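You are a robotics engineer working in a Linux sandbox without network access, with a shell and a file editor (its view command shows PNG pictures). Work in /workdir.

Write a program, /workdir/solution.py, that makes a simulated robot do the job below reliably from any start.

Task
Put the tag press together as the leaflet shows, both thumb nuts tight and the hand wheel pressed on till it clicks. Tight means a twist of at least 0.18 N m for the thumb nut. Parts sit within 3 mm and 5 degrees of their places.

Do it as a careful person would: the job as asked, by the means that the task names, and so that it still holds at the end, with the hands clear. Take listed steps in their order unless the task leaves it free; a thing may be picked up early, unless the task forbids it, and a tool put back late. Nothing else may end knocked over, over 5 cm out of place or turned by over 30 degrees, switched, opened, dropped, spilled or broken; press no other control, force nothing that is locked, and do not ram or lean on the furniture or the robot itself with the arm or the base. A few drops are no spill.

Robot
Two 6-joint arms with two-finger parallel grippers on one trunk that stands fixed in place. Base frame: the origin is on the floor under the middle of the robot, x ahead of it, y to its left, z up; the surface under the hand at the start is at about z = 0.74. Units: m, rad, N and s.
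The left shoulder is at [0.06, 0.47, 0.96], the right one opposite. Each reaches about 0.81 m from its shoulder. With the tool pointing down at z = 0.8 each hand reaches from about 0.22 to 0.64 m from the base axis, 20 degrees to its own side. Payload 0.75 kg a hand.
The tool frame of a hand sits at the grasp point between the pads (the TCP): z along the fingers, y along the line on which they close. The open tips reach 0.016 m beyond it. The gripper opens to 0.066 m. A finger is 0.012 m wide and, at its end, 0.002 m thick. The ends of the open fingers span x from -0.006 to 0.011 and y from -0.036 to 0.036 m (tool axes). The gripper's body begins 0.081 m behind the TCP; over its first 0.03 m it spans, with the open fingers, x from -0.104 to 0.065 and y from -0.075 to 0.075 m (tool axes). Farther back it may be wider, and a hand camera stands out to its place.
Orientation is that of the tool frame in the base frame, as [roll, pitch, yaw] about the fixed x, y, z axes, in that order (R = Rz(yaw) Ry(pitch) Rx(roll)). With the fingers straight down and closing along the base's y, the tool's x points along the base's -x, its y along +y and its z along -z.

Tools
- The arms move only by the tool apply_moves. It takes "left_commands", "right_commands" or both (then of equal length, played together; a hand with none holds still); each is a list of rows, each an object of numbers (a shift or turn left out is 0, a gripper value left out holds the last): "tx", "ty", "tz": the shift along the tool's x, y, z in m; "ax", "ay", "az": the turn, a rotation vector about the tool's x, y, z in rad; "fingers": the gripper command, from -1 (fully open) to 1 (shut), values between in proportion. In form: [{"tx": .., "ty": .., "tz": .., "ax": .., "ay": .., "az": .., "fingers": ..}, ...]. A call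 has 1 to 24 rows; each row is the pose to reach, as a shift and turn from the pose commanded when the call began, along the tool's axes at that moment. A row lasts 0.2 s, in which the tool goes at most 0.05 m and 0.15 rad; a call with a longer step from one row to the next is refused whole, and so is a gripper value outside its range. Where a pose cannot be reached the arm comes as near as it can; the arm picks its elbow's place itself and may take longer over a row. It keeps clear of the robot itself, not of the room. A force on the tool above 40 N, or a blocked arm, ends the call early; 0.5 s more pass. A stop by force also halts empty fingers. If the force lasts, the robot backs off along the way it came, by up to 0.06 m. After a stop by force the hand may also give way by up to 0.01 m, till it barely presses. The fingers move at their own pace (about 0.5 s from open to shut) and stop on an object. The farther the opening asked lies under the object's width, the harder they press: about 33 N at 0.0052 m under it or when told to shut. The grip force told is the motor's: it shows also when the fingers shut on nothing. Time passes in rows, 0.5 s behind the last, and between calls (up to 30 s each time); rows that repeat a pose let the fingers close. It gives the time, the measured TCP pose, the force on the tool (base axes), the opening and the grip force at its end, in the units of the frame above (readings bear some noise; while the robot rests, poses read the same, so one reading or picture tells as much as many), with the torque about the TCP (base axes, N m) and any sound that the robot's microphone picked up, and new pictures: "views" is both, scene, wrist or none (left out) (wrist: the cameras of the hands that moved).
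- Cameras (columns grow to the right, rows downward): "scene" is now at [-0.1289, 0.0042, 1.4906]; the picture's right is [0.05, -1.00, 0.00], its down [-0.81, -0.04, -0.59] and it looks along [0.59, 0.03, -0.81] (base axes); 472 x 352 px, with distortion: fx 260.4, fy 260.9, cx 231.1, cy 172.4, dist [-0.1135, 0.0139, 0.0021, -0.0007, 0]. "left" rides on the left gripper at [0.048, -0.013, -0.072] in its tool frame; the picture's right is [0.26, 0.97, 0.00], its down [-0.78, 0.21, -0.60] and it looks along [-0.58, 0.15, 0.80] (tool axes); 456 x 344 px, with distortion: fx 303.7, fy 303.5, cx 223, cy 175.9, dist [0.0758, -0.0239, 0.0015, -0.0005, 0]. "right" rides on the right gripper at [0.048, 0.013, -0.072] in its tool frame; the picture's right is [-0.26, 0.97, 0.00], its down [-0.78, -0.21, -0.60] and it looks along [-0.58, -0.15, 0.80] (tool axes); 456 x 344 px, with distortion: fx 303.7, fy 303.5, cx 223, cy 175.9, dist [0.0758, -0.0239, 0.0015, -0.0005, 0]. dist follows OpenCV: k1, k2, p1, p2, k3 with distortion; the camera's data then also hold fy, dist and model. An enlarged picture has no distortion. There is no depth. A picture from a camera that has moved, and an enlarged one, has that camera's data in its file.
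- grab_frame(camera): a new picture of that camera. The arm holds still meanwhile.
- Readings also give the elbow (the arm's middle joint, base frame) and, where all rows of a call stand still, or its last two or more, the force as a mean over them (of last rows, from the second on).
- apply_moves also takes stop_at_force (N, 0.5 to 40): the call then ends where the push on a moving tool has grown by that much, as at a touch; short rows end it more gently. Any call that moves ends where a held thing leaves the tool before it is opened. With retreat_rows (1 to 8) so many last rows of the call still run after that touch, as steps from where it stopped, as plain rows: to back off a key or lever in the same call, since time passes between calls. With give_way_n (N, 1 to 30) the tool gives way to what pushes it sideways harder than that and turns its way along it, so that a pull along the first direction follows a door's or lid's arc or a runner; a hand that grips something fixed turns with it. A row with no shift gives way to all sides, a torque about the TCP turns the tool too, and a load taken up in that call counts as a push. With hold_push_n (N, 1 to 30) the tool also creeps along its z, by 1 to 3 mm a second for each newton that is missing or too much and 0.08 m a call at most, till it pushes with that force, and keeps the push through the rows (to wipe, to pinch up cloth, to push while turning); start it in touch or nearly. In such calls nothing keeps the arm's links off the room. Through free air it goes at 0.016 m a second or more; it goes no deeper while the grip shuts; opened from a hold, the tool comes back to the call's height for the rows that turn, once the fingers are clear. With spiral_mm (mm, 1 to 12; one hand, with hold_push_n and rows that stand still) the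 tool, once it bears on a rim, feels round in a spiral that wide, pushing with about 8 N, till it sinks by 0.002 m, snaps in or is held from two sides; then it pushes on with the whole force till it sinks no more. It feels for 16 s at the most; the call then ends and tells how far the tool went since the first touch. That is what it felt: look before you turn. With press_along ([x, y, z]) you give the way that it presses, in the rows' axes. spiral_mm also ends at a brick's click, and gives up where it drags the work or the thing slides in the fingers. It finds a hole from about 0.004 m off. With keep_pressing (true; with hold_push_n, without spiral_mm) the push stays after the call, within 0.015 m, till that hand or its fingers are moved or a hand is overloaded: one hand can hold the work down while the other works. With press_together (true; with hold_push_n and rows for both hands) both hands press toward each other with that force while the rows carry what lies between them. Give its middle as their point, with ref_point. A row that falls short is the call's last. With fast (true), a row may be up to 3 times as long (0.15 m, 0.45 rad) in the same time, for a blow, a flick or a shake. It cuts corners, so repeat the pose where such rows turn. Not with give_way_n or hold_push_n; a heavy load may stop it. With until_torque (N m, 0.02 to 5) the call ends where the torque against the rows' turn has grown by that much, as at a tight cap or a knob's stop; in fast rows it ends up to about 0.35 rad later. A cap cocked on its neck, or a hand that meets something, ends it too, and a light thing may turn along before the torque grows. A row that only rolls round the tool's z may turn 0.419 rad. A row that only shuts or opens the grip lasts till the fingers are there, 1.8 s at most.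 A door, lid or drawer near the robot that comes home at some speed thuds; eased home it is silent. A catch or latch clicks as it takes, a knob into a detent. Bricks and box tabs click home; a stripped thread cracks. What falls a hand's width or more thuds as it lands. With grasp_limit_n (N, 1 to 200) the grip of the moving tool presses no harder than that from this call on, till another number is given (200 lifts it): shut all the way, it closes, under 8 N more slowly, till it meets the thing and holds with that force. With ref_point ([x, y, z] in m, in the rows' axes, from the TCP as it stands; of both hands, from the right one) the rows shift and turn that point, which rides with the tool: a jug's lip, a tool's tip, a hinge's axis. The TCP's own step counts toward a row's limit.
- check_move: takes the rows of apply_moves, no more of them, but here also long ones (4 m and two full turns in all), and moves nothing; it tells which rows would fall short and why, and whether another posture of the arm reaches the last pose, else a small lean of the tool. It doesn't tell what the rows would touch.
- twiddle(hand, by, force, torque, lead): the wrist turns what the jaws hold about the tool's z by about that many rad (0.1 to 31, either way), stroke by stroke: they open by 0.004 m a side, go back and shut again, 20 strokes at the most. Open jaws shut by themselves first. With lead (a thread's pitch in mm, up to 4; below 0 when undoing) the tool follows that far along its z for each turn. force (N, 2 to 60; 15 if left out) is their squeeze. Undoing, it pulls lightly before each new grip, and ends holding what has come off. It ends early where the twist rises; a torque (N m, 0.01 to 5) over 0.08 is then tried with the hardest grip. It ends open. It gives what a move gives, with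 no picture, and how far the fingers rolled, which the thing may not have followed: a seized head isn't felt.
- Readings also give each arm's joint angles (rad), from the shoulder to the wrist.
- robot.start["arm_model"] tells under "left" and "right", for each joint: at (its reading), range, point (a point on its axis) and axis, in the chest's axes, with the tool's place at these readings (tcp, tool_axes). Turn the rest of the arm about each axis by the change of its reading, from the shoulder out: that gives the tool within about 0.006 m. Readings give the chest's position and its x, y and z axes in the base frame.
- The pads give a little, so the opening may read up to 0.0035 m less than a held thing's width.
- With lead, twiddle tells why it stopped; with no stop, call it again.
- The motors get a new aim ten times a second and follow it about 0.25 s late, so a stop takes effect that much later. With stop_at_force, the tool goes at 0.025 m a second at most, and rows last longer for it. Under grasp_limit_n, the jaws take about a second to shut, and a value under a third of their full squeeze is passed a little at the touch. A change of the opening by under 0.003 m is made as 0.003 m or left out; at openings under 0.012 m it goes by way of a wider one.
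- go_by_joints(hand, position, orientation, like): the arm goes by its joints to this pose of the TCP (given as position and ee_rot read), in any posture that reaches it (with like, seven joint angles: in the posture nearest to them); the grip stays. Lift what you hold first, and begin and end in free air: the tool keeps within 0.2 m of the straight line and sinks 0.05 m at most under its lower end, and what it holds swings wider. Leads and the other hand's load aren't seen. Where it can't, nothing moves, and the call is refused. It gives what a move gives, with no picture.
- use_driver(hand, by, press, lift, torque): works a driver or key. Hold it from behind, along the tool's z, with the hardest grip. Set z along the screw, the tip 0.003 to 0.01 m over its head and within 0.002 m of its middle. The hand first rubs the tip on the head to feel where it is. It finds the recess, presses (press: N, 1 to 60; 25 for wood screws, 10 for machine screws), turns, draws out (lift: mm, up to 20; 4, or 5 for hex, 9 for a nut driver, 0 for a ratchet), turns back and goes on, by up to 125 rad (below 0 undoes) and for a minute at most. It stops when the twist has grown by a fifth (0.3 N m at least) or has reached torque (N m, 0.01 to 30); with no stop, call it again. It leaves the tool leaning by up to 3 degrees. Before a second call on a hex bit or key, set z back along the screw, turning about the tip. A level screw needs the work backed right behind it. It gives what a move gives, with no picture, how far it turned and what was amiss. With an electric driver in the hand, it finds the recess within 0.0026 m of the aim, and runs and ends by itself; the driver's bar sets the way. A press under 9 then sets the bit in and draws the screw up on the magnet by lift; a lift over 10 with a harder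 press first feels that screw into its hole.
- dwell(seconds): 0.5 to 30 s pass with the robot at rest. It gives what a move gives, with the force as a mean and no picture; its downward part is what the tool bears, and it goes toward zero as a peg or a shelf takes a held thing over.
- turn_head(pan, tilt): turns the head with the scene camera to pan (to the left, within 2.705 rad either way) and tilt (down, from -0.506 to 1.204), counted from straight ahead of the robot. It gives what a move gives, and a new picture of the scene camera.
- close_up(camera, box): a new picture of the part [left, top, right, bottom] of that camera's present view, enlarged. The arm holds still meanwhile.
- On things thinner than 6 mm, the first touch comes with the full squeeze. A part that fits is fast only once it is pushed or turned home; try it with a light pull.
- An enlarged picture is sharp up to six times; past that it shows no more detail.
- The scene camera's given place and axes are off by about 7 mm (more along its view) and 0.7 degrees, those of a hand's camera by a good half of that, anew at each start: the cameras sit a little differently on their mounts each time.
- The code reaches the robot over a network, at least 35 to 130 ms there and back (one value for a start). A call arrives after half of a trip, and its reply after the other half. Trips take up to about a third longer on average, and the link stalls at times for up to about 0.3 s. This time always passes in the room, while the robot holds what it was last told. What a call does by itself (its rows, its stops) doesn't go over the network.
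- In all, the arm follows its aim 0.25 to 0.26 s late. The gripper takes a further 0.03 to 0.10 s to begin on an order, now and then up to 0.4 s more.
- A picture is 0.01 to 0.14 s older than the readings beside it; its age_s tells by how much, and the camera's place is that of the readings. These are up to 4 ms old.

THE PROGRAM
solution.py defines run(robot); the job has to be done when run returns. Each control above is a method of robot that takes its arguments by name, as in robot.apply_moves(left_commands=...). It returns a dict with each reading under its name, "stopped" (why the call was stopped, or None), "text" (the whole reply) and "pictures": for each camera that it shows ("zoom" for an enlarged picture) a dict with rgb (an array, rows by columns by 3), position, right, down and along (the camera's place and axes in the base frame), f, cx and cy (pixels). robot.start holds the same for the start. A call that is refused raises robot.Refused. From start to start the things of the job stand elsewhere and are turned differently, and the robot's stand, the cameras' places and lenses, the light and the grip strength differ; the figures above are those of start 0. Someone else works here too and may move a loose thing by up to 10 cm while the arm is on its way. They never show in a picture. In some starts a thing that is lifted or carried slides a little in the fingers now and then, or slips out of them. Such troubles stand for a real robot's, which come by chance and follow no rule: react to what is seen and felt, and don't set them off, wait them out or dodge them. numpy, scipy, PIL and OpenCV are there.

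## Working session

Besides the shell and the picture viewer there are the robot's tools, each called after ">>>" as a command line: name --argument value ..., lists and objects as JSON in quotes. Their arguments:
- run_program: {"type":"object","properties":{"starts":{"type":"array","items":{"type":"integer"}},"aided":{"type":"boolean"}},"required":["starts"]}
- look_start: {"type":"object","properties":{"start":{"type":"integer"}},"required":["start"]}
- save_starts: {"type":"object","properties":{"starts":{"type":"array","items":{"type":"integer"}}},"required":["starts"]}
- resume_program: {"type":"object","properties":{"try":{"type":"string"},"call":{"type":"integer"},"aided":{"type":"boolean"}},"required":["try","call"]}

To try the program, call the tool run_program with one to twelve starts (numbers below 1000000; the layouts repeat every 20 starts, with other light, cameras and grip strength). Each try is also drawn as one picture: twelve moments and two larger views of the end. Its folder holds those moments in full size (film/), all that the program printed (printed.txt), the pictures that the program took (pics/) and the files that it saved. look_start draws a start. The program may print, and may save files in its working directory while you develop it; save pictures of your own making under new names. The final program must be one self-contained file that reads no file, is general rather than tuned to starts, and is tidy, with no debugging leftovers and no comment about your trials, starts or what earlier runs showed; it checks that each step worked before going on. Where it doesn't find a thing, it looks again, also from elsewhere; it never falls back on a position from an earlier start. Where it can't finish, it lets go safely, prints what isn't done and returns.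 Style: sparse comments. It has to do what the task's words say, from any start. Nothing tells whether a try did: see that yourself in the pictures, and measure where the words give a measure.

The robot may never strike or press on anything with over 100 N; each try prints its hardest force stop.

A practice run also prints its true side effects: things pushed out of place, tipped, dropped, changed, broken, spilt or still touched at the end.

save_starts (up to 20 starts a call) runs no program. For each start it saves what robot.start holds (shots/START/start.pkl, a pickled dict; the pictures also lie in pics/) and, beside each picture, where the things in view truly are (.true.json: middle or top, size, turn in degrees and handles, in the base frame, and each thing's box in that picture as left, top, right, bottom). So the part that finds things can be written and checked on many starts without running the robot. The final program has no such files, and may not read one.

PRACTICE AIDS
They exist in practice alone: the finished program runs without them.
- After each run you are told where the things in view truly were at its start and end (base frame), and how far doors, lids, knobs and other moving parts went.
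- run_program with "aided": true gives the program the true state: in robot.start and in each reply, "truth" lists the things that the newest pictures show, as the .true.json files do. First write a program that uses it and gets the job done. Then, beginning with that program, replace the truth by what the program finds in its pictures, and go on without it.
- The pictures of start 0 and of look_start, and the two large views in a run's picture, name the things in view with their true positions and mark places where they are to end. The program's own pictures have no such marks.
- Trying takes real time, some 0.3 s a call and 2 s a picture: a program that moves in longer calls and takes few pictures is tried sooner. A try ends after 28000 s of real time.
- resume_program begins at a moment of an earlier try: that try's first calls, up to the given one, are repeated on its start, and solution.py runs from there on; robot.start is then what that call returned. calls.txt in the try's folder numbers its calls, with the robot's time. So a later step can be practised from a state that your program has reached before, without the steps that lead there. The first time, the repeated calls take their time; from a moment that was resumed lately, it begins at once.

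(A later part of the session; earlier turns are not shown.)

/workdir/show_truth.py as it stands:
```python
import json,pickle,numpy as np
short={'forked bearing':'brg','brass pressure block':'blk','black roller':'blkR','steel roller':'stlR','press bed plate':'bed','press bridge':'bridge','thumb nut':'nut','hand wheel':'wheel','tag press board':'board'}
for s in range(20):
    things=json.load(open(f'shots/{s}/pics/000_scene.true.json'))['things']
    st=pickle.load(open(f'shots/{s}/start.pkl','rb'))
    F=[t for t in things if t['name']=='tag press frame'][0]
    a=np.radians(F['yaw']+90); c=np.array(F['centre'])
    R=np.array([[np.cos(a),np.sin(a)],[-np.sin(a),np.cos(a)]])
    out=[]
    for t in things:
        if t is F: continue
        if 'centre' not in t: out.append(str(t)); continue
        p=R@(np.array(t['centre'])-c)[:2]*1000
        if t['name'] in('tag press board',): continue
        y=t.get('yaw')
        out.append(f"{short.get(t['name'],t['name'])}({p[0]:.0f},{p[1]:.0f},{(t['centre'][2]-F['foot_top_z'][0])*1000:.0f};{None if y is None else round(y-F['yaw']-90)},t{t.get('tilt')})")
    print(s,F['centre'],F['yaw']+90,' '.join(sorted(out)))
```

```bash
cd /workdir && cat src/j_steps.py; cat src/k_job.py
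```

```text
# ---------------------------------------------------------------- taking parts up and putting them down

def carried(arm, goal, shift):
    """The tool pose that has the held part at its goal, but for a shift."""
    return pose(shift) @ goal @ inv(arm.in_hand)


def astray(arm, goal, q=None):
    """Where the held part is, counted from its goal."""
    return (arm.tool(q) @ arm.in_hand - goal)[:3, 3]


def likely_opening(misses, scale):
    """The sideways shift most likely to go in, after the part was held up at these."""
    steps = np.arange(-5, 5.1, 0.25)
    grid = np.stack(np.meshgrid(steps, steps), -1) * scale
    odds = sum(w * np.exp(-(grid ** 2).sum(-1) / (2 * s * s)) for w, s in ((1, 0.9), (0.06, 2.3)))
    for miss in misses:
        odds *= 1 - 0.7 * np.exp(-(((grid - miss * scale) ** 2).sum(-1) / 1.2) ** 2)
    return grid.reshape(-1, 2)[cv2.GaussianBlur(odds, (0, 0), 3).argmax()]


class Handling(Bench):
    def fetch(self, kind):
        """Picks up a loose part of this kind. Returns the move that it was taken for, or None if it was seated."""
        planners = [Planner(self, p) for p in self.parts if p.kind is kind and p.seat is None]
        options = [(move.cost, k, move) for k, move in enumerate(p.plan() for p in planners) if move]
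        if not options:
            raise Trouble(f'no {kind.name} is in sight and in reach')
        _, k, move = min(options)
        for looks in range(4):
            arm, part = move.arm, move.part
            note('PLAN', kind.name, arm.name, move.cost, move.hops, move.to.role, tw(move.to.T)[:3], 'grip', tw(move.grip.T), 'tool', tw(move.tool))  #dev
            if not arm.sightings:
                self.calibrate(arm)
            arm.set_opening(FULL_OPENING)
            self.travel(arm, viewing(move.tool, part.T))
            self.track_frame()
            self.locate(arm, part)
            if kind is not WHEEL and self.take_as_seated(part):
                return None
            move = planners[k].plan(stay=arm)
            if not move:
                break
            change = np.abs(arm.joints(viewing(move.tool, part.T)) - arm.q).max()
            if move.arm is arm and (change < 20 * DEG or looks):
                self.grasp(move)
                return move
        raise Trouble(f'no grip was found for the {kind.name}')

    def grasp(self, move):
        arm, part, grip = move.arm, move.part, move.grip
        on_part, wide = inv(part.T) @ move.tool, opening(grip.width, part.T)
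        self.travel(arm, backed(move.tool, 28))
        self.locate(arm, part, known=True)
        tool = part.T @ on_part
        if np.linalg.norm(tool[:3, 3] - move.tool[:3, 3]) > 6:
            raise Trouble(f'the {part.kind.name} has moved')
        arm.open_to(wide)
        for backs in ((18, 9, 0), (9, 0), (9, 0)):
            for back in backs:
                arm.move(raised(backed(tool, back), 0.7), 5)
            miss = twist(inv(tool) @ arm.tool())
            note('  approach', dg(miss), arm.force)  #dev
            if (np.abs(miss[:3] + 0.7 * EZ) < (2.2, 3, 1.7)).all():
                break
        arm.open_to(0)
        note('GRASP', part.kind.name, 'miss', dg(miss), 'after', tw(inv(tool) @ arm.tool()), 'width', arm.width, grip.width, arm.reply[f'{arm.name}_grip_force'])  #dev
        if not -5.5 < arm.width - grip.width < 2.5:
            arm.open_to(wide)
            arm.move(backed(tool, 40))
            raise Trouble(f'the fingers missed the {part.kind.name}')
        self.parts.remove(part)
        arm.held, arm.grip = part, grip
        arm.in_hand = inv(on_part @ screw(twist(inv(tool) @ arm.tool()) * [1, 0, 1, 0, 1, 0]))
        out = -part.kind.way if np.linalg.norm((part.T - part.kind.seats[0])[:3, 3]) < 20 else EZ
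        arm.move(pose(22 * out) @ tool, 7)
        self.check_hold(arm, arm.look())

    def watch(self, arm):
        """Measures anew how the held part and the frame lie before the hand."""
        view = arm.look()
        moved = self.check_hold(arm, view)
        self.sight(arm, view)
        return moved

    def best_turn(self, arm, T, role):
        """The pose, turned to suit the way that the held part sits in the fingers, or None if no turn does."""
        twins = arm.held.kind.twins
        stop = Stop(self, arm.held, T, role, (twins @ inv(arm.in_hand))[None], [arm], slack=2.0)
        cost = stop.cost[0, 0]
        while np.isfinite(cost.min()) and not stop.check(0, 0, cost.argmin(), arm.grip.width):
            pass
        return T @ twins[cost.argmin()] if np.isfinite(cost.min()) else None

    def let_go(self, arm, T):
        part = arm.held
        arm.ease()
        arm.held, part.T = None, T
        self.parts.append(part)
        arm.open_to(opening(arm.grip.width, T))

    def feed(self, arm, goal, way, rims, shift=0):
        """Takes the held part along its way, past one rim after the other. Returns the joints where it was held up."""
        for rim in rims + [0]:
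            # a brass block has to pass the end of the steel roller
            aside = 1.5 * np.sign(goal[1, 3]) * EY if arm.held.kind is BLOCK and rims and rim < 15 else 0 * way
            for mark in (rim + 4.5, max(rim - 4.5, -2.5)):
                while (short := -astray(arm, goal) @ way) > max(mark + 2.7, 0.2):
                    step, stuck = mark if short < mark + 16 else short - 12, []
                    for force in (None, 3 * way + aside):
                        arm.move(carried(arm, goal, shift + aside * 0.5 - way * step), 4, force)
                        note('    feed', step, force is not None, dg(offset(arm.tool() @ arm.in_hand, goal)), arm.force)  #dev
                        if -astray(arm, goal) @ way < step + 2.7 + (step > mark):
                            break
                        stuck.append(arm.q)
                    else:
                        return stuck
        return [arm.q]

    def put_down(self, arm, T):
        self.travel(arm, carried(arm, T, 20 * EZ))
        self.watch(arm)
        self.feed(arm, T, -EZ, [])
        self.let_go(arm, T)
        arm.move(backed(arm.tool(), 30), 7)

    def set_aside(self, arm):
        """Puts the held part down on the nearest free spot that suits it."""
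        part, now = arm.held, arm.tool() @ arm.in_hand
        self.check_hold(arm, arm.look())
        for lie in part.kind.lies:
            for T in sorted(free_spots(self, part, [lie]), key=lambda T: np.linalg.norm((T - now)[:3, 3])):
                if (T := self.best_turn(arm, T, 'spot')) is not None:
                    return self.put_down(arm, T)
        spot = pose((-122, 60 * arm.side, 0), now[:3, :3])
        self.put_down(arm, raised(spot, -apply(spot @ inv(arm.in_hand), arm.bulk())[:, 2].min()))

    def take_as_seated(self, part):
        """Marks the part as seated if it lies in a seat."""
        kind, taken = part.kind, [p.seat for p in self.seated() if p.kind is part.kind]
        for k, seat in enumerate(kind.seats):
            seat = kind.nearest(seat, part.T)
            shift, angle = np.split(offset(part.T, seat), 2)
            angle -= (angle @ seat[:3, :3] @ kind.axis) * (seat[:3, :3] @ kind.axis)
            if k not in taken and np.linalg.norm(shift) < 2.4 and np.linalg.norm(angle) < 4 * DEG:
                part.seat, part.T = k, pose(shift * EX * (kind is BED)) @ seat
                self.update_press()
        return part.seat is not None


# ---------------------------------------------------------------- the steps of the job

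class Assembly(Handling):
    def line_up(self, arm, goal):
        """Brings the held part before its seat, by what the cameras show."""
        kind = arm.held.kind
        self.sight_near(arm, carried(arm, goal, -kind.way * (kind.rims[0] + 20)))
        self.travel(arm, carried(arm, goal, -kind.way * (kind.rims[0] + 20)))
        arm.move(carried(arm, goal, -kind.way * (kind.rims[0] + 12)), 4)
        self.watch(arm)

    def withdraw(self, arm, goal):
        kind = arm.held.kind
        out = kind.rims[0] + 14 + astray(arm, goal) @ kind.way
        if out > 0 and np.linalg.norm(np.cross(astray(arm, goal), kind.way)) < 15:
            arm.move(pose(-kind.way * out) @ arm.tool(), 5, 0 * EZ)

    def insert(self, arm, goal):
        """Brings the held part to its seat; where it is held up, it is drawn back and aimed anew."""
        kind = arm.held.kind
        way, across, home = kind.way, align(-EZ, kind.way)[:, :2], 7 if kind is WHEEL else 1.7
        self.line_up(arm, goal)
        misses, nearest, shift = [], np.inf, 0 * way
        for tries in range(1, 31):
            stuck = self.feed(arm, goal, way, kind.rims, shift)
            if -astray(arm, goal) @ way < home or tries % 3 == 1:
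                if self.watch(arm) > 2:
                    misses, stuck = [], []
                    if self.best_turn(arm, goal, 'seat') is None:
                        raise Trouble(f'the {kind.name} has slid in the fingers')
            short, sideways = -astray(arm, goal) @ way, astray(arm, goal) @ across
            note('  home' if short < home else '  held up', tries, short, sideways, 'aimed', shift @ across)  #dev
            if short < home:
                if kind is not BED or abs(sideways[0]) < 1.3:
                    return
                stuck = []
            if short < nearest - 3:
                misses, nearest = [], short
            misses += stuck
            shift = across @ likely_opening([astray(arm, goal, q) @ across for q in misses], (kind is not BED, 1))
            if tries % 10:
                arm.move(carried(arm, goal, shift - way * (short + 10)), 4, 0 * way)
            else:
                self.withdraw(arm, goal)
                self.track_frame()
                self.line_up(arm, goal)
        raise Trouble(f'the {kind.name} does not go in')

    def inspect(self, arm, part):
        """Looks whether a part that was let go lies in its seat."""
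        kind, view = part.kind, arm.look()
        self.sight(arm, view)
        shot = self.shot(arm, view, self.things(part))
        shifts = 0.4 + 4 * np.abs(kind.way) + 4 * EX * (kind is BED)
        guesses = [pose(-kind.way * d) @ part.T for d in np.arange(0, kind.rims[0] + 4, 4)]
        fits = [refine([shot], kind.shape, T, spread(shifts, 1.2)) for T in guesses]
        fit = max(fits, key=lambda f: f.score + 0.1 * (f is fits[0]))
        snap('inspect', view, shot[1], [(kind.shape, fit.T, shot[2])], f'{fit.score:.2f} {fit.count} {dg(offset(fit.T, part.T)).round(1)}')  #dev
        if fit.score < 0.3:
            raise Trouble(f'the {kind.name} is not to be seen in its seat')
        part.T = fit.T
        self.take_as_seated(part)
        if part.seat is None: note('NOT SEATED')  #dev

    def fit_part(self, kind):
        """Takes one part to its seat, or to a spot from which it can be taken there."""
        move = self.fetch(kind)
        if not move:
            return
        arm, part = move.arm, move.part
        goal = self.best_turn(arm, move.to.T, move.to.role)
        if goal is None:
            raise Trouble(f'the {kind.name} sits badly in the fingers')
        if move.to.role != 'seat':
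            self.put_down(arm, goal)
            return
        try:
            self.insert(arm, goal)
            if kind is WHEEL:
                self.press_on(arm, part)
        except Slipped:
            if np.linalg.norm(np.cross(astray(arm, goal), kind.way)) > 6:
                raise
        except Trouble:
            self.withdraw(arm, goal)
            raise
        self.let_go(arm, goal)
        arm.move(pose(-kind.way * 12) @ arm.tool(), 4)
        arm.move(pose(-kind.way * max(kind.rims[0], 20)) @ goal @ inv(arm.in_hand), 8)
        if part.fast:
            self.take_as_seated(part)
        else:
            self.inspect(arm, part)

    def grip_nut(self, arm, nut, grip):
        """Shuts the fingers squarely on a nut that lies between them."""
        for _ in range(3):
            shot = self.shot(arm, arm.look(), [(self.press, WORLD)])
            fit = search(shot, NUT.shape, [nut.T], 24, spread((4, 4, 0.4), (0.1, 0.1, 5)), keep=3)[0]
            off = twist(inv(fit.T @ grip) @ arm.tool())
            snap('nut', shot[0], shot[1], [(NUT.shape, fit.T, shot[2])], f'{fit.score:.2f} {fit.count} {dg(offset(fit.T, nut.T)).round(1)} {dg(off).round(1)}')  #dev
            if fit.score < 0.3:
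                raise Trouble('the thumb nut is not between the fingers')
            nut.T = pose(fit.T[:3, 3], rot(EZ * yaw_of(fit.T)))
            if (np.abs(off) < (1.5, 2.2, 2, 0.15, 0.15, 0.15)).all():
                break
            arm.move(raised(nut.T @ grip, 8), 7)
            arm.move(nut.T @ grip, 5)
        arm.open_to(0)
        if abs(arm.width - 27) > 3.5:
            raise Trouble('the fingers missed the thumb nut')

    @staticmethod
    def stroke(arm, nut, angle):
        """Turns the gripped nut clockwise by up to this angle. Returns whether it stood up to the twist."""
        axis, start, left = pose(nut.T[:3, 3]), arm.tool(), max(nut.T[2, 3] - NUT_HOME, 0)
        moved = lambda a: raised(axis @ turn(EZ, -a) @ inv(axis), -min(a * PITCH / (2 * np.pi), left))
        step, pace = (7.5 * DEG, 50) if left > 2.5 else (5 * DEG, 30)
        angles = np.arange(1, round(angle / step) + 1) * step
        path = [arm.joints(arm.within_reach(moved(a) @ start)) for a in angles]
        rows, limit = arm.rows_along(arm.aims_for(path, -2 * EZ), pace), TWIST
        for some in np.array_split(rows, (len(rows) + 21) // 22):
            if stopped := arm.play(some, until_torque=limit):
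                arm.ease()
                break
            limit = float(np.clip(TWIST + 0.17 - arm.moment[2], 0.12, TWIST))
        done = moved(angles[np.abs(np.array(path) - arm.q).sum(1).argmin()])
        note('stroke', nut.T[2, 3], yaw_of(inv(done)) / DEG % 360, tw(inv(done @ start) @ arm.tool()), arm.force, arm.moment, arm.width, arm.robot.t)  #dev
        nut.T = done @ nut.T
        return bool(stopped) and 'torque' in stopped and arm.width > 23

    def tighten(self, nut):
        """Turns a nut down stroke by stroke, till it has twice stood up to the twist."""
        arm, tools = best_sweep(self, nut)
        if not arm.sightings:
            self.calibrate(arm)
        note('SWEEP', arm.name, len(tools), tw(tools[0]))  #dev
        like, grip, angle = nut.T, inv(nut.T) @ tools[0], (len(tools) - 1) * 10 * DEG
        arm.set_opening(NUT_OPENING)
        for T in (viewing(tools[0], nut.T), backed(tools[0], 25)):
            self.travel(arm, T)
            self.locate(arm, nut, known=True)
        if np.linalg.norm((nut.T - NUT.seats[nut.seat])[:2, 3]) > 7:
            nut.seat = None
            raise Trouble('the thumb nut has come off its stud')
        nut.T, tight = NUT.nearest(pose(nut.T[:3, 3], rot(EZ * yaw_of(nut.T))), like), False
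        arm.move(nut.T @ grip, 6)
        for _ in range(int(20 * np.pi / angle) + 2):
            self.grip_nut(arm, nut, grip)
            tight = self.stroke(arm, nut, angle) and self.stroke(arm, nut, 25 * DEG)
            arm.open_to(NUT_OPENING)
            if tight:
                break
            nut.T = NUT.nearest(nut.T, like)
            back = np.array([nut.T @ turn(EZ, -a) @ grip for a in np.arange(0, angle + 0.6, 20 * DEG)])
            back = back[:np.abs(arm.rough_joints(back)[0] - arm.q).sum(1).argmin() or 1][::-1]
            arm.run([arm.joints(arm.within_reach(T)) for T in back], 100)
        arm.move(backed(arm.tool(), 30))
        self.locate(arm, nut, known=True)
        note('NUT', tight, tw(nut.T))  #dev
        if not tight or nut.T[2, 3] > NUT_HOME + 2.5:
            raise Trouble('the thumb nut is not tight')
        nut.fast = True

    def brace(self, arm):
        """Sets the fingertips against the posts, opposite the wheel, so that the frame can't slide."""
        options = []
        for pitch in np.arange(15, 56, 5) * DEG:
            for way in SIDES:
                tips = (0, 50 + 5 * np.sin(pitch), REST + 22)
                T = backed(Grip(tips, way * EX, rot(EX * pitch) @ -EY, 0).T, 8)
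                if min(self.hand_gaps(arm, backed(T, 7), 44)) > 2:
                    options.append((max(arm.strain(T), arm.strain(backed(T, 45))) + abs(pitch - 0.6), len(options), T))
        if not options or not np.isfinite(min(options)[0]):
            raise Trouble('the frame cannot be held')
        T = min(options)[2]
        if not arm.sightings:
            self.calibrate(arm)
        arm.set_opening(44)
        self.travel(arm, backed(T, 45))
        self.sight(arm, arm.look(), wide=True)
        arm.move(backed(T, 10), 7)
        arm.move(T, 4, -8 * EY)
        note('brace', tw(T), tw(inv(T) @ arm.tool()), arm.force)  #dev

    def press_on(self, arm, wheel):
        """Pushes the wheel harder and harder, till it clicks."""
        other = next(a for a in self.arms if a is not arm)
        arm.busy, arm.heard = True, ''
        self.brace(other)
        start = arm.tool()
        for _ in range(20):
            wheel.fast = 'snap' in arm.heard or 'click' in arm.heard
            if wheel.fast or -arm.force[1] > 35 or (arm.tool() - start)[1, 3] > 16:
                break
            stopped = arm.push_more(3 * EY)
            note('  press', dg(offset(arm.tool(), start)), arm.force, arm.reply[f'{other.name}_mean force'])  #dev
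            if stopped:
                break
        wheel.fast = 'snap' in arm.heard or 'click' in arm.heard
        arm.ease()
        other.play([other.aim])
        other.ease()
        if not wheel.fast:
            raise Trouble('the hand wheel did not click')

    def clear(self):
        """Empties both hands and takes them out of the way."""
        for arm in self.arms:
            arm.busy = False
        for arm in sorted(self.arms, key=lambda a: a.held is None):
            arm.play([arm.aim])
            if arm.has_lost_hold():
                arm.held = None
            elif arm.held:
                self.set_aside(arm)
            elif self.origin is not None and apply(arm.tool(), PAD)[2] < 150:
                arm.open_to(arm.width + 8)
                arm.move(backed(arm.tool(), 15), 7)
            self.park(arm)

    def take_stock(self):
        self.clear()
        if self.origin is None:
            self.set_origin(self.find_frame())
        else:
            self.track_frame()
        self.survey()

    def next_step(self):
        """The first thing in the leaflet's order that is still to do, as words and as an action."""
        for kind in KINDS:
            seated = [p for p in self.seated() if p.kind is kind]
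            for part in seated:
                if kind is NUT and not part.fast:
                    return 'a thumb nut is not tight', lambda: self.tighten(part)
                if kind is WHEEL and not part.fast:
                    part.seat = None
                    return self.next_step()
            if len(seated) < len(kind.seats):
                return f'a {kind.name} is not in its place', lambda: self.fit_part(kind)
        return None

    def assemble(self):
        """Returns what could not be done, or None."""
        in_order, tries, progress = False, 0, None
        while step := self.next_step():
            state = sum(1 + p.fast for p in self.seated())
            tries, progress = (tries + 1, progress) if progress is not None and state <= progress else (0, state)
            if tries > 8:
                return step[0]
            try:
                if not in_order:
                    self.take_stock()
                    in_order = True
                checkpoint(self); note('=====', step[0])  #dev
                step[1]()
            except Exception as trouble:
                note('TROUBLE', trouble, '' if isinstance(trouble, Trouble) else traceback.format_exc())  #dev
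                print(f'Trying again: {trouble}')
                in_order = False
        return None

    def work(self):
        undone = self.assemble()
        checkpoint(self)  #dev
        for _ in range(3):
            try:
                self.clear()
                break
            except Exception as trouble:
                note('TROUBLE', trouble, '' if isinstance(trouble, Trouble) else traceback.format_exc())  #dev
                print(f'The hands are not yet clear: {trouble}')
        print(f'Not finished: {undone}, and the steps after it are not done.' if undone else 'The press is assembled.')


def run(robot):
    robot = Counting(robot)  #dev
    if SAVED: return restore(robot, SAVED).work()  #dev
    Assembly(robot).work()
```

```bash
cd /workdir && cat t4.py devlib.py build.sh resume.sh brief.sh show.sh ed.py t_survey.py; ls runs; ls runs/026_start0 | head -30; nproc; free -g
```

```text
from devlib import *
import time
def diag(job,part):
    pl=Planner(job,part)
    t=time.time(); m=pl.plan(); print(part.kind.name,tw(part.T),'->',m and (m.arm.name,m.cost,m.hops),time.time()-t)
    st=Stop(job,part,part.T,'start')
    for name,s in [('start',st)]+[('goal',g) for g in Planner(job,part).goals]:
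        for a in range(2):
            pre=np.isfinite(s.cost[a]).any(1).sum()
            for g in range(len(part.kind.grips)):
                while np.isfinite(s.cost[a,g].min()) and not s.check(a,g,s.cost[a,g].argmin(),part.kind.grips[g].width): pass
            c=s.cost[a].min(1); print(' ',name,job.arms[a].name,'reach',pre,'free',np.isfinite(c).sum(),'best',c.min().round(2), np.nonzero(np.isfinite(c))[0][:30])
job=load('026_start0',698)
for p in job.parts:
    if p.seat is None and p.kind is NUT: diag(job,p)
job=load('026_start3',319)
for p in job.parts:
    if p.seat is None and p.kind is BED: diag(job,p)
job=load('026_start0',350)
for p in job.parts:
    if p.seat is None and p.kind is BRIDGE: diag(job,p)
import glob,pickle,sys,json
for f in sorted(glob.glob('/workdir/src/[a-y]_*.py')):
    exec(compile(open(f).read(),f,'exec'),globals())
np.set_printoptions(precision=2,suppress=True,linewidth=200)
def draw(view,items,s=2,gain=1.0):
    im=cv2.resize(np.clip(view.rgb*gain,0,255).astype(np.uint8),None,fx=s,fy=s,interpolation=cv2.INTER_CUBIC)
    cols=[(0,255,0),(0,255,255),(255,255,0),(255,128,0),(255,255,255),(0,128,255)]
    for k,it in enumerate(items):
        P,uv,n=view.outline(it[0],it[1],it[2] if len(it)>2 else ())
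        for q in uv: cv2.circle(im,(int(round((q[0]+.5)*s-.5)),int(round((q[1]+.5)*s-.5))),1 if s>1.6 else 0,cols[k%6],-1)
    return im
def tile(ims,cols,out='tmp/a.png'):
    h=max(i.shape[0] for i in ims); w=max(i.shape[1] for i in ims)
    M=np.zeros((h*((len(ims)+cols-1)//cols),w*cols,3),np.uint8)
    for k,i in enumerate(ims): M[k//cols*h:][:i.shape[0],k%cols*w:][:,:i.shape[1]]=i
    cv2.imwrite(out,M[:,:,::-1])
def plot(series,w=600,h=220,title='',lines=True):
    im=np.full((h,w,3),255,np.uint8)
    X=np.concatenate([np.asarray(s[0],float) for s in series]); Y=np.concatenate([np.asarray(s[1],float) for s in series])
    x0,x1,y0,y1=X.min(),X.max()+1e-9,Y.min(),Y.max()+1e-9
    P=lambda x,y:(int(45+(x-x0)/(x1-x0)*(w-55)),int(h-18-(y-y0)/(y1-y0)*(h-30)))
    for y in np.linspace(y0,y1,5): cv2.line(im,P(x0,y),P(x1,y),(225,225,225)); cv2.putText(im,f'{y:.2f}',(0,P(x0,y)[1]+4),0,0.35,(0,0,0))
    for x in np.linspace(x0,x1,5): cv2.line(im,P(x,y0),P(x,y1),(225,225,225)); cv2.putText(im,f'{x:.2f}',(P(x,y0)[0]-18,h-4),0,0.35,(0,0,0))
    for k,s in enumerate(series):
        c=[(0,0,220),(220,0,0),(0,150,0),(200,120,0),(150,0,150),(0,150,150)][k%6]; pts=[P(a,b) for a,b in zip(s[0],s[1])]
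        if lines and (len(s)<3): cv2.polylines(im,[np.array(pts)],False,c)
        for p in pts: cv2.circle(im,p,2,c,-1)
    cv2.putText(im,title,(50,12),0,0.45,(0,0,0)); return im
def lastrun(): return sorted(glob.glob('/workdir/runs/*'))[-1]
def load(run,n,start=None):
    d=glob.glob(f'/workdir/runs/{run}*')[0]
    class R: pass
    return restore(R,open(f'{d}/ckpt_{n}.pkl','rb').read())
#!/bin/bash
# build.sh            -> dev build from the start
# build.sh extra.py.. -> dev build + extra files (may redefine run / SAVED)
# build.sh final      -> stripped build
cd /workdir
if [ "$1" = final ]; then cat src/[a-y]_*.py | grep -v '#dev$' > solution.py; else cat src/[a-y]_*.py "$@" > solution.py; fi
python3 -m py_compile solution.py
#!/bin/bash
# resume.sh RUN N [extra.py]
cd /workdir; d=$(ls -d runs/$1* | head -1)
python3 -c "
import base64,zlib;print('SAVED = zlib.decompress(base64.b64decode(%r))  #dev'%base64.b64encode(zlib.compress(open('$d/ckpt_$2.pkl','rb').read())))" > tmp/saved.py
./build.sh tmp/saved.py $3; echo $d
#!/bin/bash
# brief.sh run-prefix [extra regex]
for d in /workdir/runs/$1*; do echo "## $d"; grep -E "=====|held up|home|GRASP|CHECK|TROUBLE|stopped|inspect${2:+|$2}" $d/notes.txt | cut -c1-${W:-170}; done
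#!/bin/bash
# show.sh run from to [cols] [scale]
d=$(ls -d /workdir/runs/$1* | head -1); f=""
for i in $(seq $2 $3); do f="$f $(ls $d/s$(printf %03d $i)_*.jpg 2>/dev/null)"; done
python3 /workdir/montage.py /workdir/tmp/a.png ${4:-3} ${5:-0.75} $f
def sub(path, pairs):
    path='/workdir/src/'+path
    s=open(path).read()
    for a,b in pairs:
        assert s.count(a)==1,(path,a,s.count(a))
        s=s.replace(a,b)
    open(path,'w').write(s)
from a10 import *
import os,devlib
os.makedirs('tmp/w',exist_ok=True)
class Fake:
    def __init__(s,out): s.out=out; s.k=0
    def turn_head(s,**k): return s.out[0]
    def close_up(s,**k): s.k+=1; return s.out[[1,1,2,3,1,1,1,1][s.k-1]]
for s in map(int,sys.argv[1:]):
    out,cal,F,st=pickle.load(open(f'/workdir/runs/010_start{s}/log.pkl','rb')); os.chdir('/workdir/tmp/w'); open('notes.txt','w')
    t=time.time(); sc=Scene(Fake(out)); sc.find_frame(); sc.survey(); print(s,time.time()-t,tw(sc.origin@F))
    P=true_parts(st['truth'],F)
    for l in open('notes.txt'): print(l[:100].rstrip()) if 'survey ' in l else 0
    print([ (p.kind.name[:7],round(float(min(np.linalg.norm(p.T[:3,3]-T[:3,3]) for k,T,_ in P if k is p.kind)),1)) for p in sc.parts])
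001_start0
003_start1
004_start1
005_start1
006_start14
006_start2
007_start1
008_start1
009_start1
010_start0
010_start13
010_start16
010_start18
010_start7
011_start4
012_start4
013_start22
014_start2
015_start4
016_start1
016_start4
017_start1
018_start1
019_start1
020_start1
021_start1
022_start1
023_start1
024_start1
025_start1
026_start0
026_start3
calls.txt
ckpt_130.pkl
ckpt_165.pkl
ckpt_197.pkl
ckpt_291.pkl
ckpt_318.pkl
ckpt_350.pkl
ckpt_364.pkl
ckpt_381.pkl
ckpt_398.pkl
ckpt_415.pkl
ckpt_432.pkl
ckpt_461.pkl
ckpt_494.pkl
ckpt_58.pkl
ckpt_698.pkl
ckpt_707.pkl
ckpt_713.pkl
ckpt_719.pkl
ckpt_725.pkl
ckpt_731.pkl
ckpt_737.pkl
ckpt_743.pkl
ckpt_749.pkl
ckpt_9.pkl
ckpt_95.pkl
film
film.png
notes.txt
pics
2
               total        used        free      shared  buff/cache   available
Mem:               3           0           3           0           0           3
Swap:              0           0           0
```

```bash
cd /workdir && python3 show_truth.py 2>&1 | cut -c1-230 | head -60; cat t_plan2.py
```

```text
0 [0.5, 0.09, 0.807] 0.0 bed(90,182,14;0,t0) blk(-67,-249,9;166,t0) blk(23,-109,9;99,t0) blkR(-35,175,14;0,t90) brg(-106,197,26;124,t0) brg(-119,250,26;156,t0) bridge(88,-160,14;-90,t0) nut(-153,68,8;-158,t0) nut(-51,-181,8;-21,t0
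1 [0.45, -0.06, 0.807] 0.0 bed(90,182,14;0,t0) blk(-66,-257,9;-168,t0) blk(24,-232,9;138,t0) blkR(-35,175,14;0,t90) brg(-106,216,26;52,t0) brg(-84,110,26;28,t0) bridge(88,-160,14;-90,t0) nut(-125,-172,8;172,t0) nut(-133,-238,8;127
2 [0.45, -0.06, 0.807] 0.0 bed(90,182,14;0,t0) blk(-120,-164,9;-72,t0) blk(-145,-211,9;177,t0) blkR(-35,175,14;0,t90) brg(-103,236,26;-148,t0) brg(-94,111,26;178,t0) bridge(88,-160,14;-90,t0) nut(-134,27,8;29,t0) nut(-15,-177,8;-8
3 [0.5, -0.06, 0.807] 0.0 bed(90,182,14;0,t0) blk(-139,-269,9;-117,t0) blk(39,-285,8;151,t19) blkR(-35,175,14;0,t90) brg(-105,125,26;-90,t0) brg(-90,217,26;152,t0) bridge(88,-160,14;-90,t0) nut(-2,-171,8;-153,t0) nut(-99,-170,8;6,
4 [0.45, 0.04, 0.807] 0.0 bed(90,182,14;0,t0) blk(-51,-265,9;161,t0) blk(72,-264,9;-96,t0) blkR(-35,175,14;0,t90) brg(-101,248,26;71,t0) brg(-101,91,26;94,t0) bridge(88,-160,14;-90,t0) nut(-65,-172,8;-127,t0) nut(14,-200,8;-47,t0)
5 [0.4, 0.04, 0.807] 0.0 bed(90,182,14;0,t0) blk(-117,-251,9;-2,t0) blk(-72,-137,9;156,t0) blkR(-35,175,14;0,t90) brg(-105,125,26;-90,t0) brg(-105,185,26;-90,t0) bridge(88,-160,14;-90,t0) nut(-134,-1,8;18,t0) nut(-25,-150,8;21,t0)
6 [0.5, -0.01, 0.807] 0.0 bed(90,182,14;0,t0) blk(-132,-230,9;-160,t0) blk(-137,-13,9;87,t0) blkR(-35,175,14;0,t90) brg(-105,125,26;-90,t0) brg(-118,67,26;178,t0) bridge(88,-160,14;-90,t0) nut(-41,-254,8;28,t0) nut(33,-271,8;18,t0
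7 [0.5, 0.04, 0.807] 0.0 bed(90,182,14;0,t0) blk(-154,-59,9;-89,t0) blk(27,-295,6;48,t21) blkR(-35,175,14;-1,t90) brg(-105,185,26;-90,t0) brg(-117,146,26;-117,t0) bridge(88,-160,14;-90,t0) nut(-130,0,8;66,t0) nut(90,-250,8;-89,t0)
8 [0.45, 0.09, 0.807] 0.0 bed(90,182,14;0,t0) blk(-129,-52,9;50,t0) blk(-83,-220,9;-55,t0) blkR(-35,175,14;0,t90) brg(-113,118,26;59,t0) brg(-117,69,26;-175,t0) bridge(88,-160,14;-90,t0) nut(-7,-117,8;69,t0) nut(-74,-142,8;143,t0)
9 [0.45, 0.04, 0.807] 0.0 bed(90,182,14;0,t0) blk(-145,-227,9;0,t0) blk(17,-278,9;84,t0) blkR(-35,175,14;0,t90) brg(-105,125,26;-90,t0) brg(-91,198,26;-143,t0) bridge(88,-160,14;-90,t0) nut(-124,-64,8;-77,t0) nut(-131,-132,8;10,t0
10 [0.45, 0.04, 0.807] 0.0 bed(90,182,14;0,t0) blk(-137,46,9;167,t0) blk(-144,-238,9;1,t0) blkR(-35,175,14;0,t90) brg(-105,185,26;-90,t0) brg(-118,145,26;167,t0) bridge(88,-160,14;-90,t0) nut(-79,-128,8;144,t0) nut(17,-207,8;163,t
11 [0.45, 0.04, 0.807] 0.0 bed(90,182,14;0,t0) blk(-135,-76,9;-46,t0) blk(-143,140,9;-9,t0) blkR(-35,175,14;-1,t90) brg(-111,228,26;-119,t0) brg(-93,116,26;149,t0) bridge(88,-160,14;-90,t0) nut(-109,-136,8;-146,t0) nut(-27,-134,8;
12 [0.45, 0.04, 0.807] 0.0 bed(90,182,14;0,t0) blk(-121,7,9;63,t0) blk(-141,-129,9;58,t0) blkR(-35,175,14;-1,t90) brg(-113,201,26;109,t0) brg(-89,131,26;-37,t0) bridge(88,-160,14;-90,t0) nut(-63,-136,8;-28,t0) nut(81,-248,8;39,t0)
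13 [0.45, -0.06, 0.807] 0.0 bed(90,182,14;0,t0) blk(-176,-250,4;0,t90) blk(-7,-117,9;152,t0) blkR(-35,175,14;-1,t90) brg(-101,232,26;159,t0) brg(-84,112,26;101,t0) bridge(88,-160,14;-90,t0) nut(-108,-228,8;103,t0) nut(57,-249,8;-8
14 [0.45, -0.06, 0.807] 0.0 bed(90,182,14;0,t0) blk(-154,-164,9;107,t0) blk(16,-122,9;114,t0) blkR(-35,175,14;0,t90) brg(-105,185,26;-90,t0) brg(-88,132,26;-58,t0) bridge(88,-160,14;-90,t0) nut(-107,-248,8;-167,t0) nut(-138,-62,8;
15 [0.45, 0.04, 0.807] 0.0 bed(90,182,14;0,t0) blk(-149,20,9;175,t0) blk(-99,-216,9;93,t0) blkR(-35,175,14;0,t90) brg(-108,167,26;7,t0) brg(-83,119,26;59,t0) bridge(88,-160,14;-90,t0) nut(-125,-269,8;-117,t0) nut(117,-254,8;80,t0)
16 [0.45, -0.06, 0.807] 0.0 bed(90,182,14;0,t0) blk(-140,51,9;13,t0) blk(-68,-164,9;-52,t0) blkR(-35,175,14;-1,t90) brg(-105,125,26;-90,t0) brg(-110,220,26;-103,t0) bridge(88,-160,14;-90,t0) nut(-127,-68,8;-84,t0) nut(-163,-266,5;
17 [0.5, -0.06, 0.807] 0.0 bed(90,182,14;0,t0) blk(-125,-3,9;110,t0) blk(-98,-236,9;26,t0) blkR(-35,175,14;0,t90) brg(-93,171,26;96,t0) brg(-98,99,26;81,t0) bridge(88,-160,14;-90,t0) nut(-164,-151,5;92,t41) nut(-35,-183,8;-8,t0) s
18 [0.5, -0.06, 0.807] 0.0 bed(90,182,14;0,t0) blk(-137,-53,9;-4,t0) blk(-65,-320,3;-168,t0) blkR(-35,175,14;-1,t90) brg(-101,112,26;8,t0) brg(-94,247,26;-98,t0) bridge(88,-160,14;-90,t0) nut(-131,-170,8;52,t0) nut(-75,-197,8;-106
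19 [0.4, -0.01, 0.807] 0.0 bed(90,182,14;0,t0) blk(-132,-257,9;26,t0) blk(-65,-166,9;-173,t0) blkR(-35,175,14;0,t90) brg(-103,237,26;-50,t0) brg(-105,125,26;-90,t0) bridge(88,-160,14;-90,t0) nut(-119,-132,8;-104,t0) nut(-136,28,8;
from t_plan import *
for s in map(int,sys.argv[1:]):
    b,F=setup(s); print('start',s,F[:2,3],end=' ')
    for kind in KINDS:
        for k,T in enumerate(kind.seats):
            p=[p for p in b.parts if p.kind is kind and p.seat is None][0]
            if kind in (BLACK_ROLLER,STEEL_ROLLER,BED,BRIDGE):
                m=Planner(b,p).plan(direct=True)
                if m:
                    a=b.arms.index(m.arm); g=kind.grips.index(m.grip); H=m.to.tools[g,m.to.cost[a,g].argmin()]
                    print(f' {kind.name[:3]}[{m.arm.name[0]} c{m.cost:.1f} {descr(m.tool,m.arm)}->{descr(H,m.arm)}]',end='')
                else: print(f' {kind.name[:3]} NONE',end='')
            p.T,p.seat=T,k
    print()
```

```bash
cd /workdir && cat t_plan.py a10.py t_sweep.py; echo; cat runs/026_start0/calls.txt | sed -n '1,12p;500,560p' | cut -c1-150
```

```text
from a10 import *
class R:
    def __init__(s,st): s.start=st
def setup(s):
    st=pickle.load(open(f'/workdir/shots/{s}/start.pkl','rb')); things=json.load(open(f'/workdir/shots/{s}/pics/000_scene.true.json'))['things']
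    c=1000*np.array([t for t in things if t['name']=='tag press frame'][0]['centre']); F=pose((c[0],c[1],746))
    b=Bench(R(st)); b.origin=inv(F)
    for a in b.arms: a.origin=b.origin
    for k,T,tilt in true_parts(things,F):
        if k is BLOCK and tilt==90: T=T@turn(EX,np.pi/2)
        elif k is WHEEL and tilt: T=pose(T[:3,3]-[0,5,2],rot(EX*45*DEG))
        elif k in(BLOCK,NUT) and tilt:
            out=T[:2,3]-BOARD_MIDDLE; j=(abs(out)-BOARD_HALF).argmax(); T=pose(T[:3,3],rot(np.cross(EZ,np.eye(3)[j]*np.sign(out[j]))*tilt*DEG)@T[:3,:3])
        b.parts.append(Part(k,T))
        if k.stand: b.stands.append((k.stand,pose((*T[:2,3],0),T[:3,:3])))
    return b,F
def descr(H,arm):
    return f'tilt{np.arccos(-H[2,2])/DEG:.0f}{"u" if H[2,0]<0 else "a"}/s{float(arm.rough_joints(H)[1]):.0f}'
if __name__=='__main__':
  for s in map(int,sys.argv[1:]):
    b,F=setup(s); print('start',s,F[:2,3])
    for kind in KINDS:
        for _ in kind.seats:
            line=''; t=time.time()
            for hop in range(5):
                ms=[Planner(b,p).plan() for p in b.parts if p.kind is kind and p.seat is None]
                ms=[m for m in ms if m]
                if not ms: line+=' NONE'; b.parts.remove([p for p in b.parts if p.kind is kind and p.seat is None][0]); break
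                m=min(ms,key=lambda m:m.cost); a=b.arms.index(m.arm); g=kind.grips.index(m.grip); H=m.to.tools[g,m.to.cost[a,g].argmin()]
                line+=f' [{m.arm.name[0]} c{m.cost:.1f} {descr(m.tool,m.arm)}->{descr(H,m.arm)} {m.to.T[:2,3].round()}]'
                m.part.T=m.to.T
                if m.to.role=='seat': m.part.seat=[k for k,T in enumerate(kind.seats) if T is m.to.T][0]; break
            print('  ',kind.name[:8],f'{time.time()-t:.0f}s',line)
from devlib import *
names={'forked bearing':BEARING,'brass pressure block':BLOCK,'black roller':BLACK_ROLLER,'steel roller':STEEL_ROLLER,'press bed plate':BED,'press bridge':BRIDGE,'thumb nut':NUT,'hand wheel':WHEEL}
def true_parts(things,F):
    out=[]
    for t in things:
        k=names.get(t['name'])
        if not k: continue
        p=1000*np.array(t['centre'])-F[:3,3]; yaw=t['yaw']*DEG
        if k in(BEARING,BLOCK,BRIDGE,BED): yaw+=np.pi/2
        if k is STEEL_ROLLER: p[1]+=10.5
        if k is WHEEL: p[2]+=8
        out.append((k,pose(p,rot(EZ*yaw)),t['tilt']))
    return out
if __name__=='__main__':
  acc={}
  for s in (0,7,13,16,18):
    out,cal,F,st=pickle.load(open(f'runs/010_start{s}/log.pkl','rb'))
    V=[View(o['pictures']['zoom']) for o in out[1:]]
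    f=search((V[0],V[0].told,[]),FRAME,[F],30,spread(10,1))[0]; cam=inv(f.T)@V[0].told
    print(s,f.score,tw(inv(F)@f.T))
    board=np.median(V[0].tone[V[0].cover(BOARD,inv(cam))&~V[0].cover(FRAME,inv(cam))],0); print('board',board)
    P=true_parts(st['truth'],F)
    for v in V:
        for k,T,tilt in P+[(type('K',(),dict(name='frame',shape=FRAME)),WORLD,0)]:
            if tilt not in(0,90) or (tilt and k is BLOCK): continue
            m=cv2.erode(v.cover(k.shape,inv(cam)@T).astype(np.uint8),np.ones((3,3)))>0
            if m.sum()>200: acc.setdefault(k.name,[]).append(np.r_[np.median(v.tone[m],0)-board,v.tone[m].std(0)])
        m=~v.cover(BOARD,inv(cam)); m[:150]=0; acc.setdefault('table',[]).append(np.r_[np.median(v.tone[m],0)-board,v.tone[m].std(0)])
    if s==7: tile([draw(v,[(k.shape,inv(cam)@T) for k,T,_ in P]+[(FRAME,inv(cam)),(BOARD,inv(cam))],s=1.5) for v in V[1:]],2)
  for k,a in acc.items(): a=np.array(a); print(k,len(a),a.mean(0),'between',a[:,:3].std(0))
from devlib import *
class R: start=pickle.load(open('shots/1/start.pkl','rb'))
b=Bench(R)
for x in (400,450,500):
  for y in (-60,-10,40,90):
    b.set_origin(inv(pose((x,y,746))))
    out=[]
    for T in NUT.seats:
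        arm,tools=best_sweep(b,Part(NUT,T))
        out.append(None if arm is None else (arm.name,10*(len(tools)-1),round(np.arccos(-tools[0][2,2])/DEG),round(arm.strain(tools).max(),1)))
    print(x,y,out)

1 1.2 s apply_moves
2 3.6 s apply_moves
3 4.8 s apply_moves
4 8.3 s apply_moves
5 9.4 s turn_head
6 9.5 s close_up
7 9.9 s close_up
8 10.0 s close_up
9 10.1 s close_up
10 20.7 s apply_moves
11 26.1 s apply_moves
12 26.3 s grab_frame
500 911.7 s apply_moves
501 911.8 s grab_frame
502 913.7 s apply_moves
503 916.1 s apply_moves
504 916.3 s grab_frame
505 917.8 s apply_moves
506 922.6 s apply_moves
507 927.1 s apply_moves
508 928.3 s apply_moves
509 932.1 s apply_moves
510 932.2 s grab_frame
511 934.1 s apply_moves
512 936.6 s apply_moves
513 936.7 s grab_frame
514 938.2 s apply_moves
515 943.0 s apply_moves
516 947.5 s apply_moves
517 948.9 s apply_moves
518 952.8 s apply_moves
519 952.9 s grab_frame
520 954.6 s apply_moves
521 956.0 s apply_moves
522 956.1 s grab_frame
523 957.7 s apply_moves
524 963.0 s apply_moves
525 968.6 s apply_moves
526 970.0 s apply_moves
527 973.8 s apply_moves
528 974.0 s grab_frame
529 975.3 s apply_moves
530 976.9 s apply_moves
531 977.0 s grab_frame
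532 978.5 s apply_moves
533 983.8 s apply_moves
534 988.3 s apply_moves
535 989.8 s apply_moves
536 993.8 s apply_moves
537 993.9 s grab_frame
538 995.4 s apply_moves
539 997.0 s apply_moves
540 997.1 s grab_frame
541 998.6 s apply_moves
542 1003.9 s apply_moves
543 1009.9 s apply_moves
544 1011.3 s apply_moves
545 1015.2 s apply_moves
546 1015.3 s grab_frame
547 1017.0 s apply_moves
548 1019.2 s apply_moves
549 1019.3 s grab_frame
550 1020.9 s apply_moves
551 1026.1 s apply_moves
552 1031.1 s apply_moves
553 1032.6 s apply_moves
554 1036.4 s apply_moves
555 1036.5 s grab_frame
556 1038.0 s apply_moves
557 1039.7 s apply_moves
558 1039.8 s grab_frame
559 1041.3 s apply_moves
560 1045.8 s apply_moves
```

```bash
cd /workdir && grep -E "CHECKPOINT|=====|PLAN|TROUBLE" runs/026_start0/notes.txt | cut -c1-150 | head -90
```

```text
CHECKPOINT 9 t 9.40 cpu 9.74 01:15:07
===== a forked bearing is not in its place
PLAN forked bearing left 2.56 1 seat [ 0. 43. 50.] grip [  8.53   0.    24.38 179.32   0.   -15.69] tool [-98.81 202.12  50.61 169.48  50.85 -13.8 ]
CHECKPOINT 58 t 106.60 cpu 15.98 01:17:19
===== a forked bearing is not in its place
PLAN forked bearing left 3.04 1 seat [  0. -43.  50.] grip [  16.01    0.     22.02   -0.   -155.     -0.  ] tool [-112.52  265.25   48.19   85.6  -13
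CHECKPOINT 95 t 168.40 cpu 19.85 01:18:58
===== a black roller is not in its place
PLAN black roller left 3.09 1 seat [ 0.  0. 39.] grip [   0.      2.9    10.5   127.28 -127.28    0.  ] tool [ -34.67  178.4    23.74 -127.3   127.1  
CHECKPOINT 130 t 227.20 cpu 24.24 01:20:21
===== a bed plate is not in its place
PLAN bed plate left 5.02 1 seat [ 0.  0. 57.] grip [-49.25   0.    13.37 179.32   0.    15.69] tool [  90.12  231.14   27.42  122.6  -121.84    9.88]
CHECKPOINT 165 t 289.50 cpu 29.33 01:22:00
===== a steel roller is not in its place
PLAN steel roller left 2.87 1 seat [ 0.  0. 75.] grip [   0.      3.59   10.22  124.72 -124.72    5.45] tool [  25.64  178.98   23.54  125.2  -124.56 
CHECKPOINT 197 t 341.40 cpu 32.95 01:23:32
===== a brass block is not in its place
PLAN brass block right 7.72 1 seat [  0.  -43.   89.5] grip [ -4.26   0.    17.86   0.   130.     0.  ] tool [ -67.93 -253.6    26.79  -83.27  107.56 
CHECKPOINT 291 t 537.30 cpu 48.69 01:31:01
===== a brass block is not in its place
PLAN brass block right 12.27 2 spot [-122.   -40.     9.5] grip [  0.     9.21  11.22 107.28 107.28 -33.83] tool [  24.06 -117.98   20.9  -116.29  100
PLAN brass block right 13.27 2 spot [-122.   -40.     9.5] grip [-11.89   0.    15.96   0.   125.     0.  ] tool [  10.96 -109.96   25.36   -9.58  124
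CHECKPOINT 318 t 598.00 cpu 57.57 01:32:19
===== a brass block is not in its place
PLAN brass block left 3.91 1 seat [ 0.  43.  89.5] grip [ -3.59   0.    18.22 179.83   0.     7.85] tool [-125.11  -41.79   27.72 -172.46  -46.21   -7
CHECKPOINT 350 t 651.20 cpu 62.89 01:33:47
===== a bridge is not in its place
PLAN bridge right 10.42 1 seat [  0.   0. 104.] grip [   0.    -27.61   14.71 -100.84  100.84   41.77] tool [  88.11 -187.7    28.41 -100.83  100.94  
TROUBLE no grip was found for the bridge 
CHECKPOINT 364 t 675.90 cpu 67.75 01:34:17
===== a bridge is not in its place
PLAN bridge right 9.74 1 seat [  0.   0. 104.] grip [   0.    -31.71   10.61 -100.84 -100.84  -41.77] tool [  88.25 -192.08   24.26 -101.03 -100.92  -
PLAN bridge right 11.45 1 seat [  0.   0. 104.] grip [   0.    -27.61   14.71 -100.84  100.84   41.77] tool [  88.44 -187.11   28.42 -100.81  100.75  
TROUBLE no grip was found for the bridge 
CHECKPOINT 381 t 705.20 cpu 73.14 01:34:52
===== a bridge is not in its place
PLAN bridge right 9.73 1 seat [  0.   0. 104.] grip [   0.    -31.71   10.61 -100.84 -100.84  -41.77] tool [  88.27 -192.09   24.24 -100.98 -100.91  -
PLAN bridge right 11.40 1 seat [  0.   0. 104.] grip [   0.    -27.61   14.71 -100.84  100.84   41.77] tool [  88.1  -187.34   28.44 -100.83  100.8   
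TROUBLE no grip was found for the bridge 
CHECKPOINT 398 t 734.80 cpu 78.58 01:35:27
===== a bridge is not in its place
PLAN bridge right 9.75 1 seat [  0.   0. 104.] grip [   0.    -31.71   10.61 -100.84 -100.84  -41.77] tool [  88.04 -192.14   24.31 -101.16 -100.87  -
PLAN bridge right 11.49 1 seat [  0.   0. 104.] grip [   0.    -27.61   14.71 -100.84  100.84   41.77] tool [  88.08 -187.34   28.41 -100.82  100.75  
TROUBLE no grip was found for the bridge 
CHECKPOINT 415 t 764.10 cpu 83.59 01:36:03
===== a bridge is not in its place
PLAN bridge right 9.80 1 seat [  0.   0. 104.] grip [   0.    -31.71   10.61 -100.84 -100.84  -41.77] tool [  88.22 -192.08   24.29 -100.99 -100.92  -
PLAN bridge right 11.50 1 seat [  0.   0. 104.] grip [   0.    -27.61   14.71 -100.84  100.84   41.77] tool [  88.08 -187.11   28.58 -100.87  100.7   
TROUBLE no grip was found for the bridge 
CHECKPOINT 432 t 793.20 cpu 88.51 01:36:36
===== a bridge is not in its place
PLAN bridge right 9.78 1 seat [  0.   0. 104.] grip [   0.    -31.71   10.61 -100.84 -100.84  -41.77] tool [  88.24 -192.08   24.27 -101.02 -100.92  -
CHECKPOINT 461 t 840.00 cpu 91.73 01:37:57
===== a thumb nut is not in its place
PLAN thumb nut right 4.19 1 seat [ 20. -43. 123.] grip [  2.82   0.76  13.49 163.09  21.47 -59.36] tool [ -53.29 -181.26   20.35   11.43  139.5    -4.
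CHECKPOINT 494 t 897.30 cpu 96.56 01:39:32
===== a thumb nut is not tight
CHECKPOINT 698 t 1366.90 cpu 105.32 02:00:44
===== a thumb nut is not in its place
TROUBLE no thumb nut is in sight and in reach 
CHECKPOINT 707 t 1378.30 cpu 108.74 02:00:58
===== a thumb nut is not in its place
TROUBLE no thumb nut is in sight and in reach 
CHECKPOINT 713 t 1384.40 cpu 112.11 02:01:08
===== a thumb nut is not in its place
TROUBLE no thumb nut is in sight and in reach 
CHECKPOINT 719 t 1390.60 cpu 115.52 02:01:17
===== a thumb nut is not in its place
TROUBLE no thumb nut is in sight and in reach 
CHECKPOINT 725 t 1396.90 cpu 118.74 02:01:26
===== a thumb nut is not in its place
TROUBLE no thumb nut is in sight and in reach 
CHECKPOINT 731 t 1403.00 cpu 122.09 02:01:35
===== a thumb nut is not in its place
TROUBLE no thumb nut is in sight and in reach 
CHECKPOINT 737 t 1409.30 cpu 125.43 02:01:45
===== a thumb nut is not in its place
TROUBLE no thumb nut is in sight and in reach 
CHECKPOINT 743 t 1415.50 cpu 128.71 02:01:55
===== a thumb nut is not in its place
TROUBLE no thumb nut is in sight and in reach 
CHECKPOINT 749 t 1421.60 cpu 132.03 02:02:04
===== a thumb nut is not in its place
TROUBLE no thumb nut is in sight and in reach 
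CHECKPOINT 749 t 1421.60 cpu 132.89 02:02:05
```

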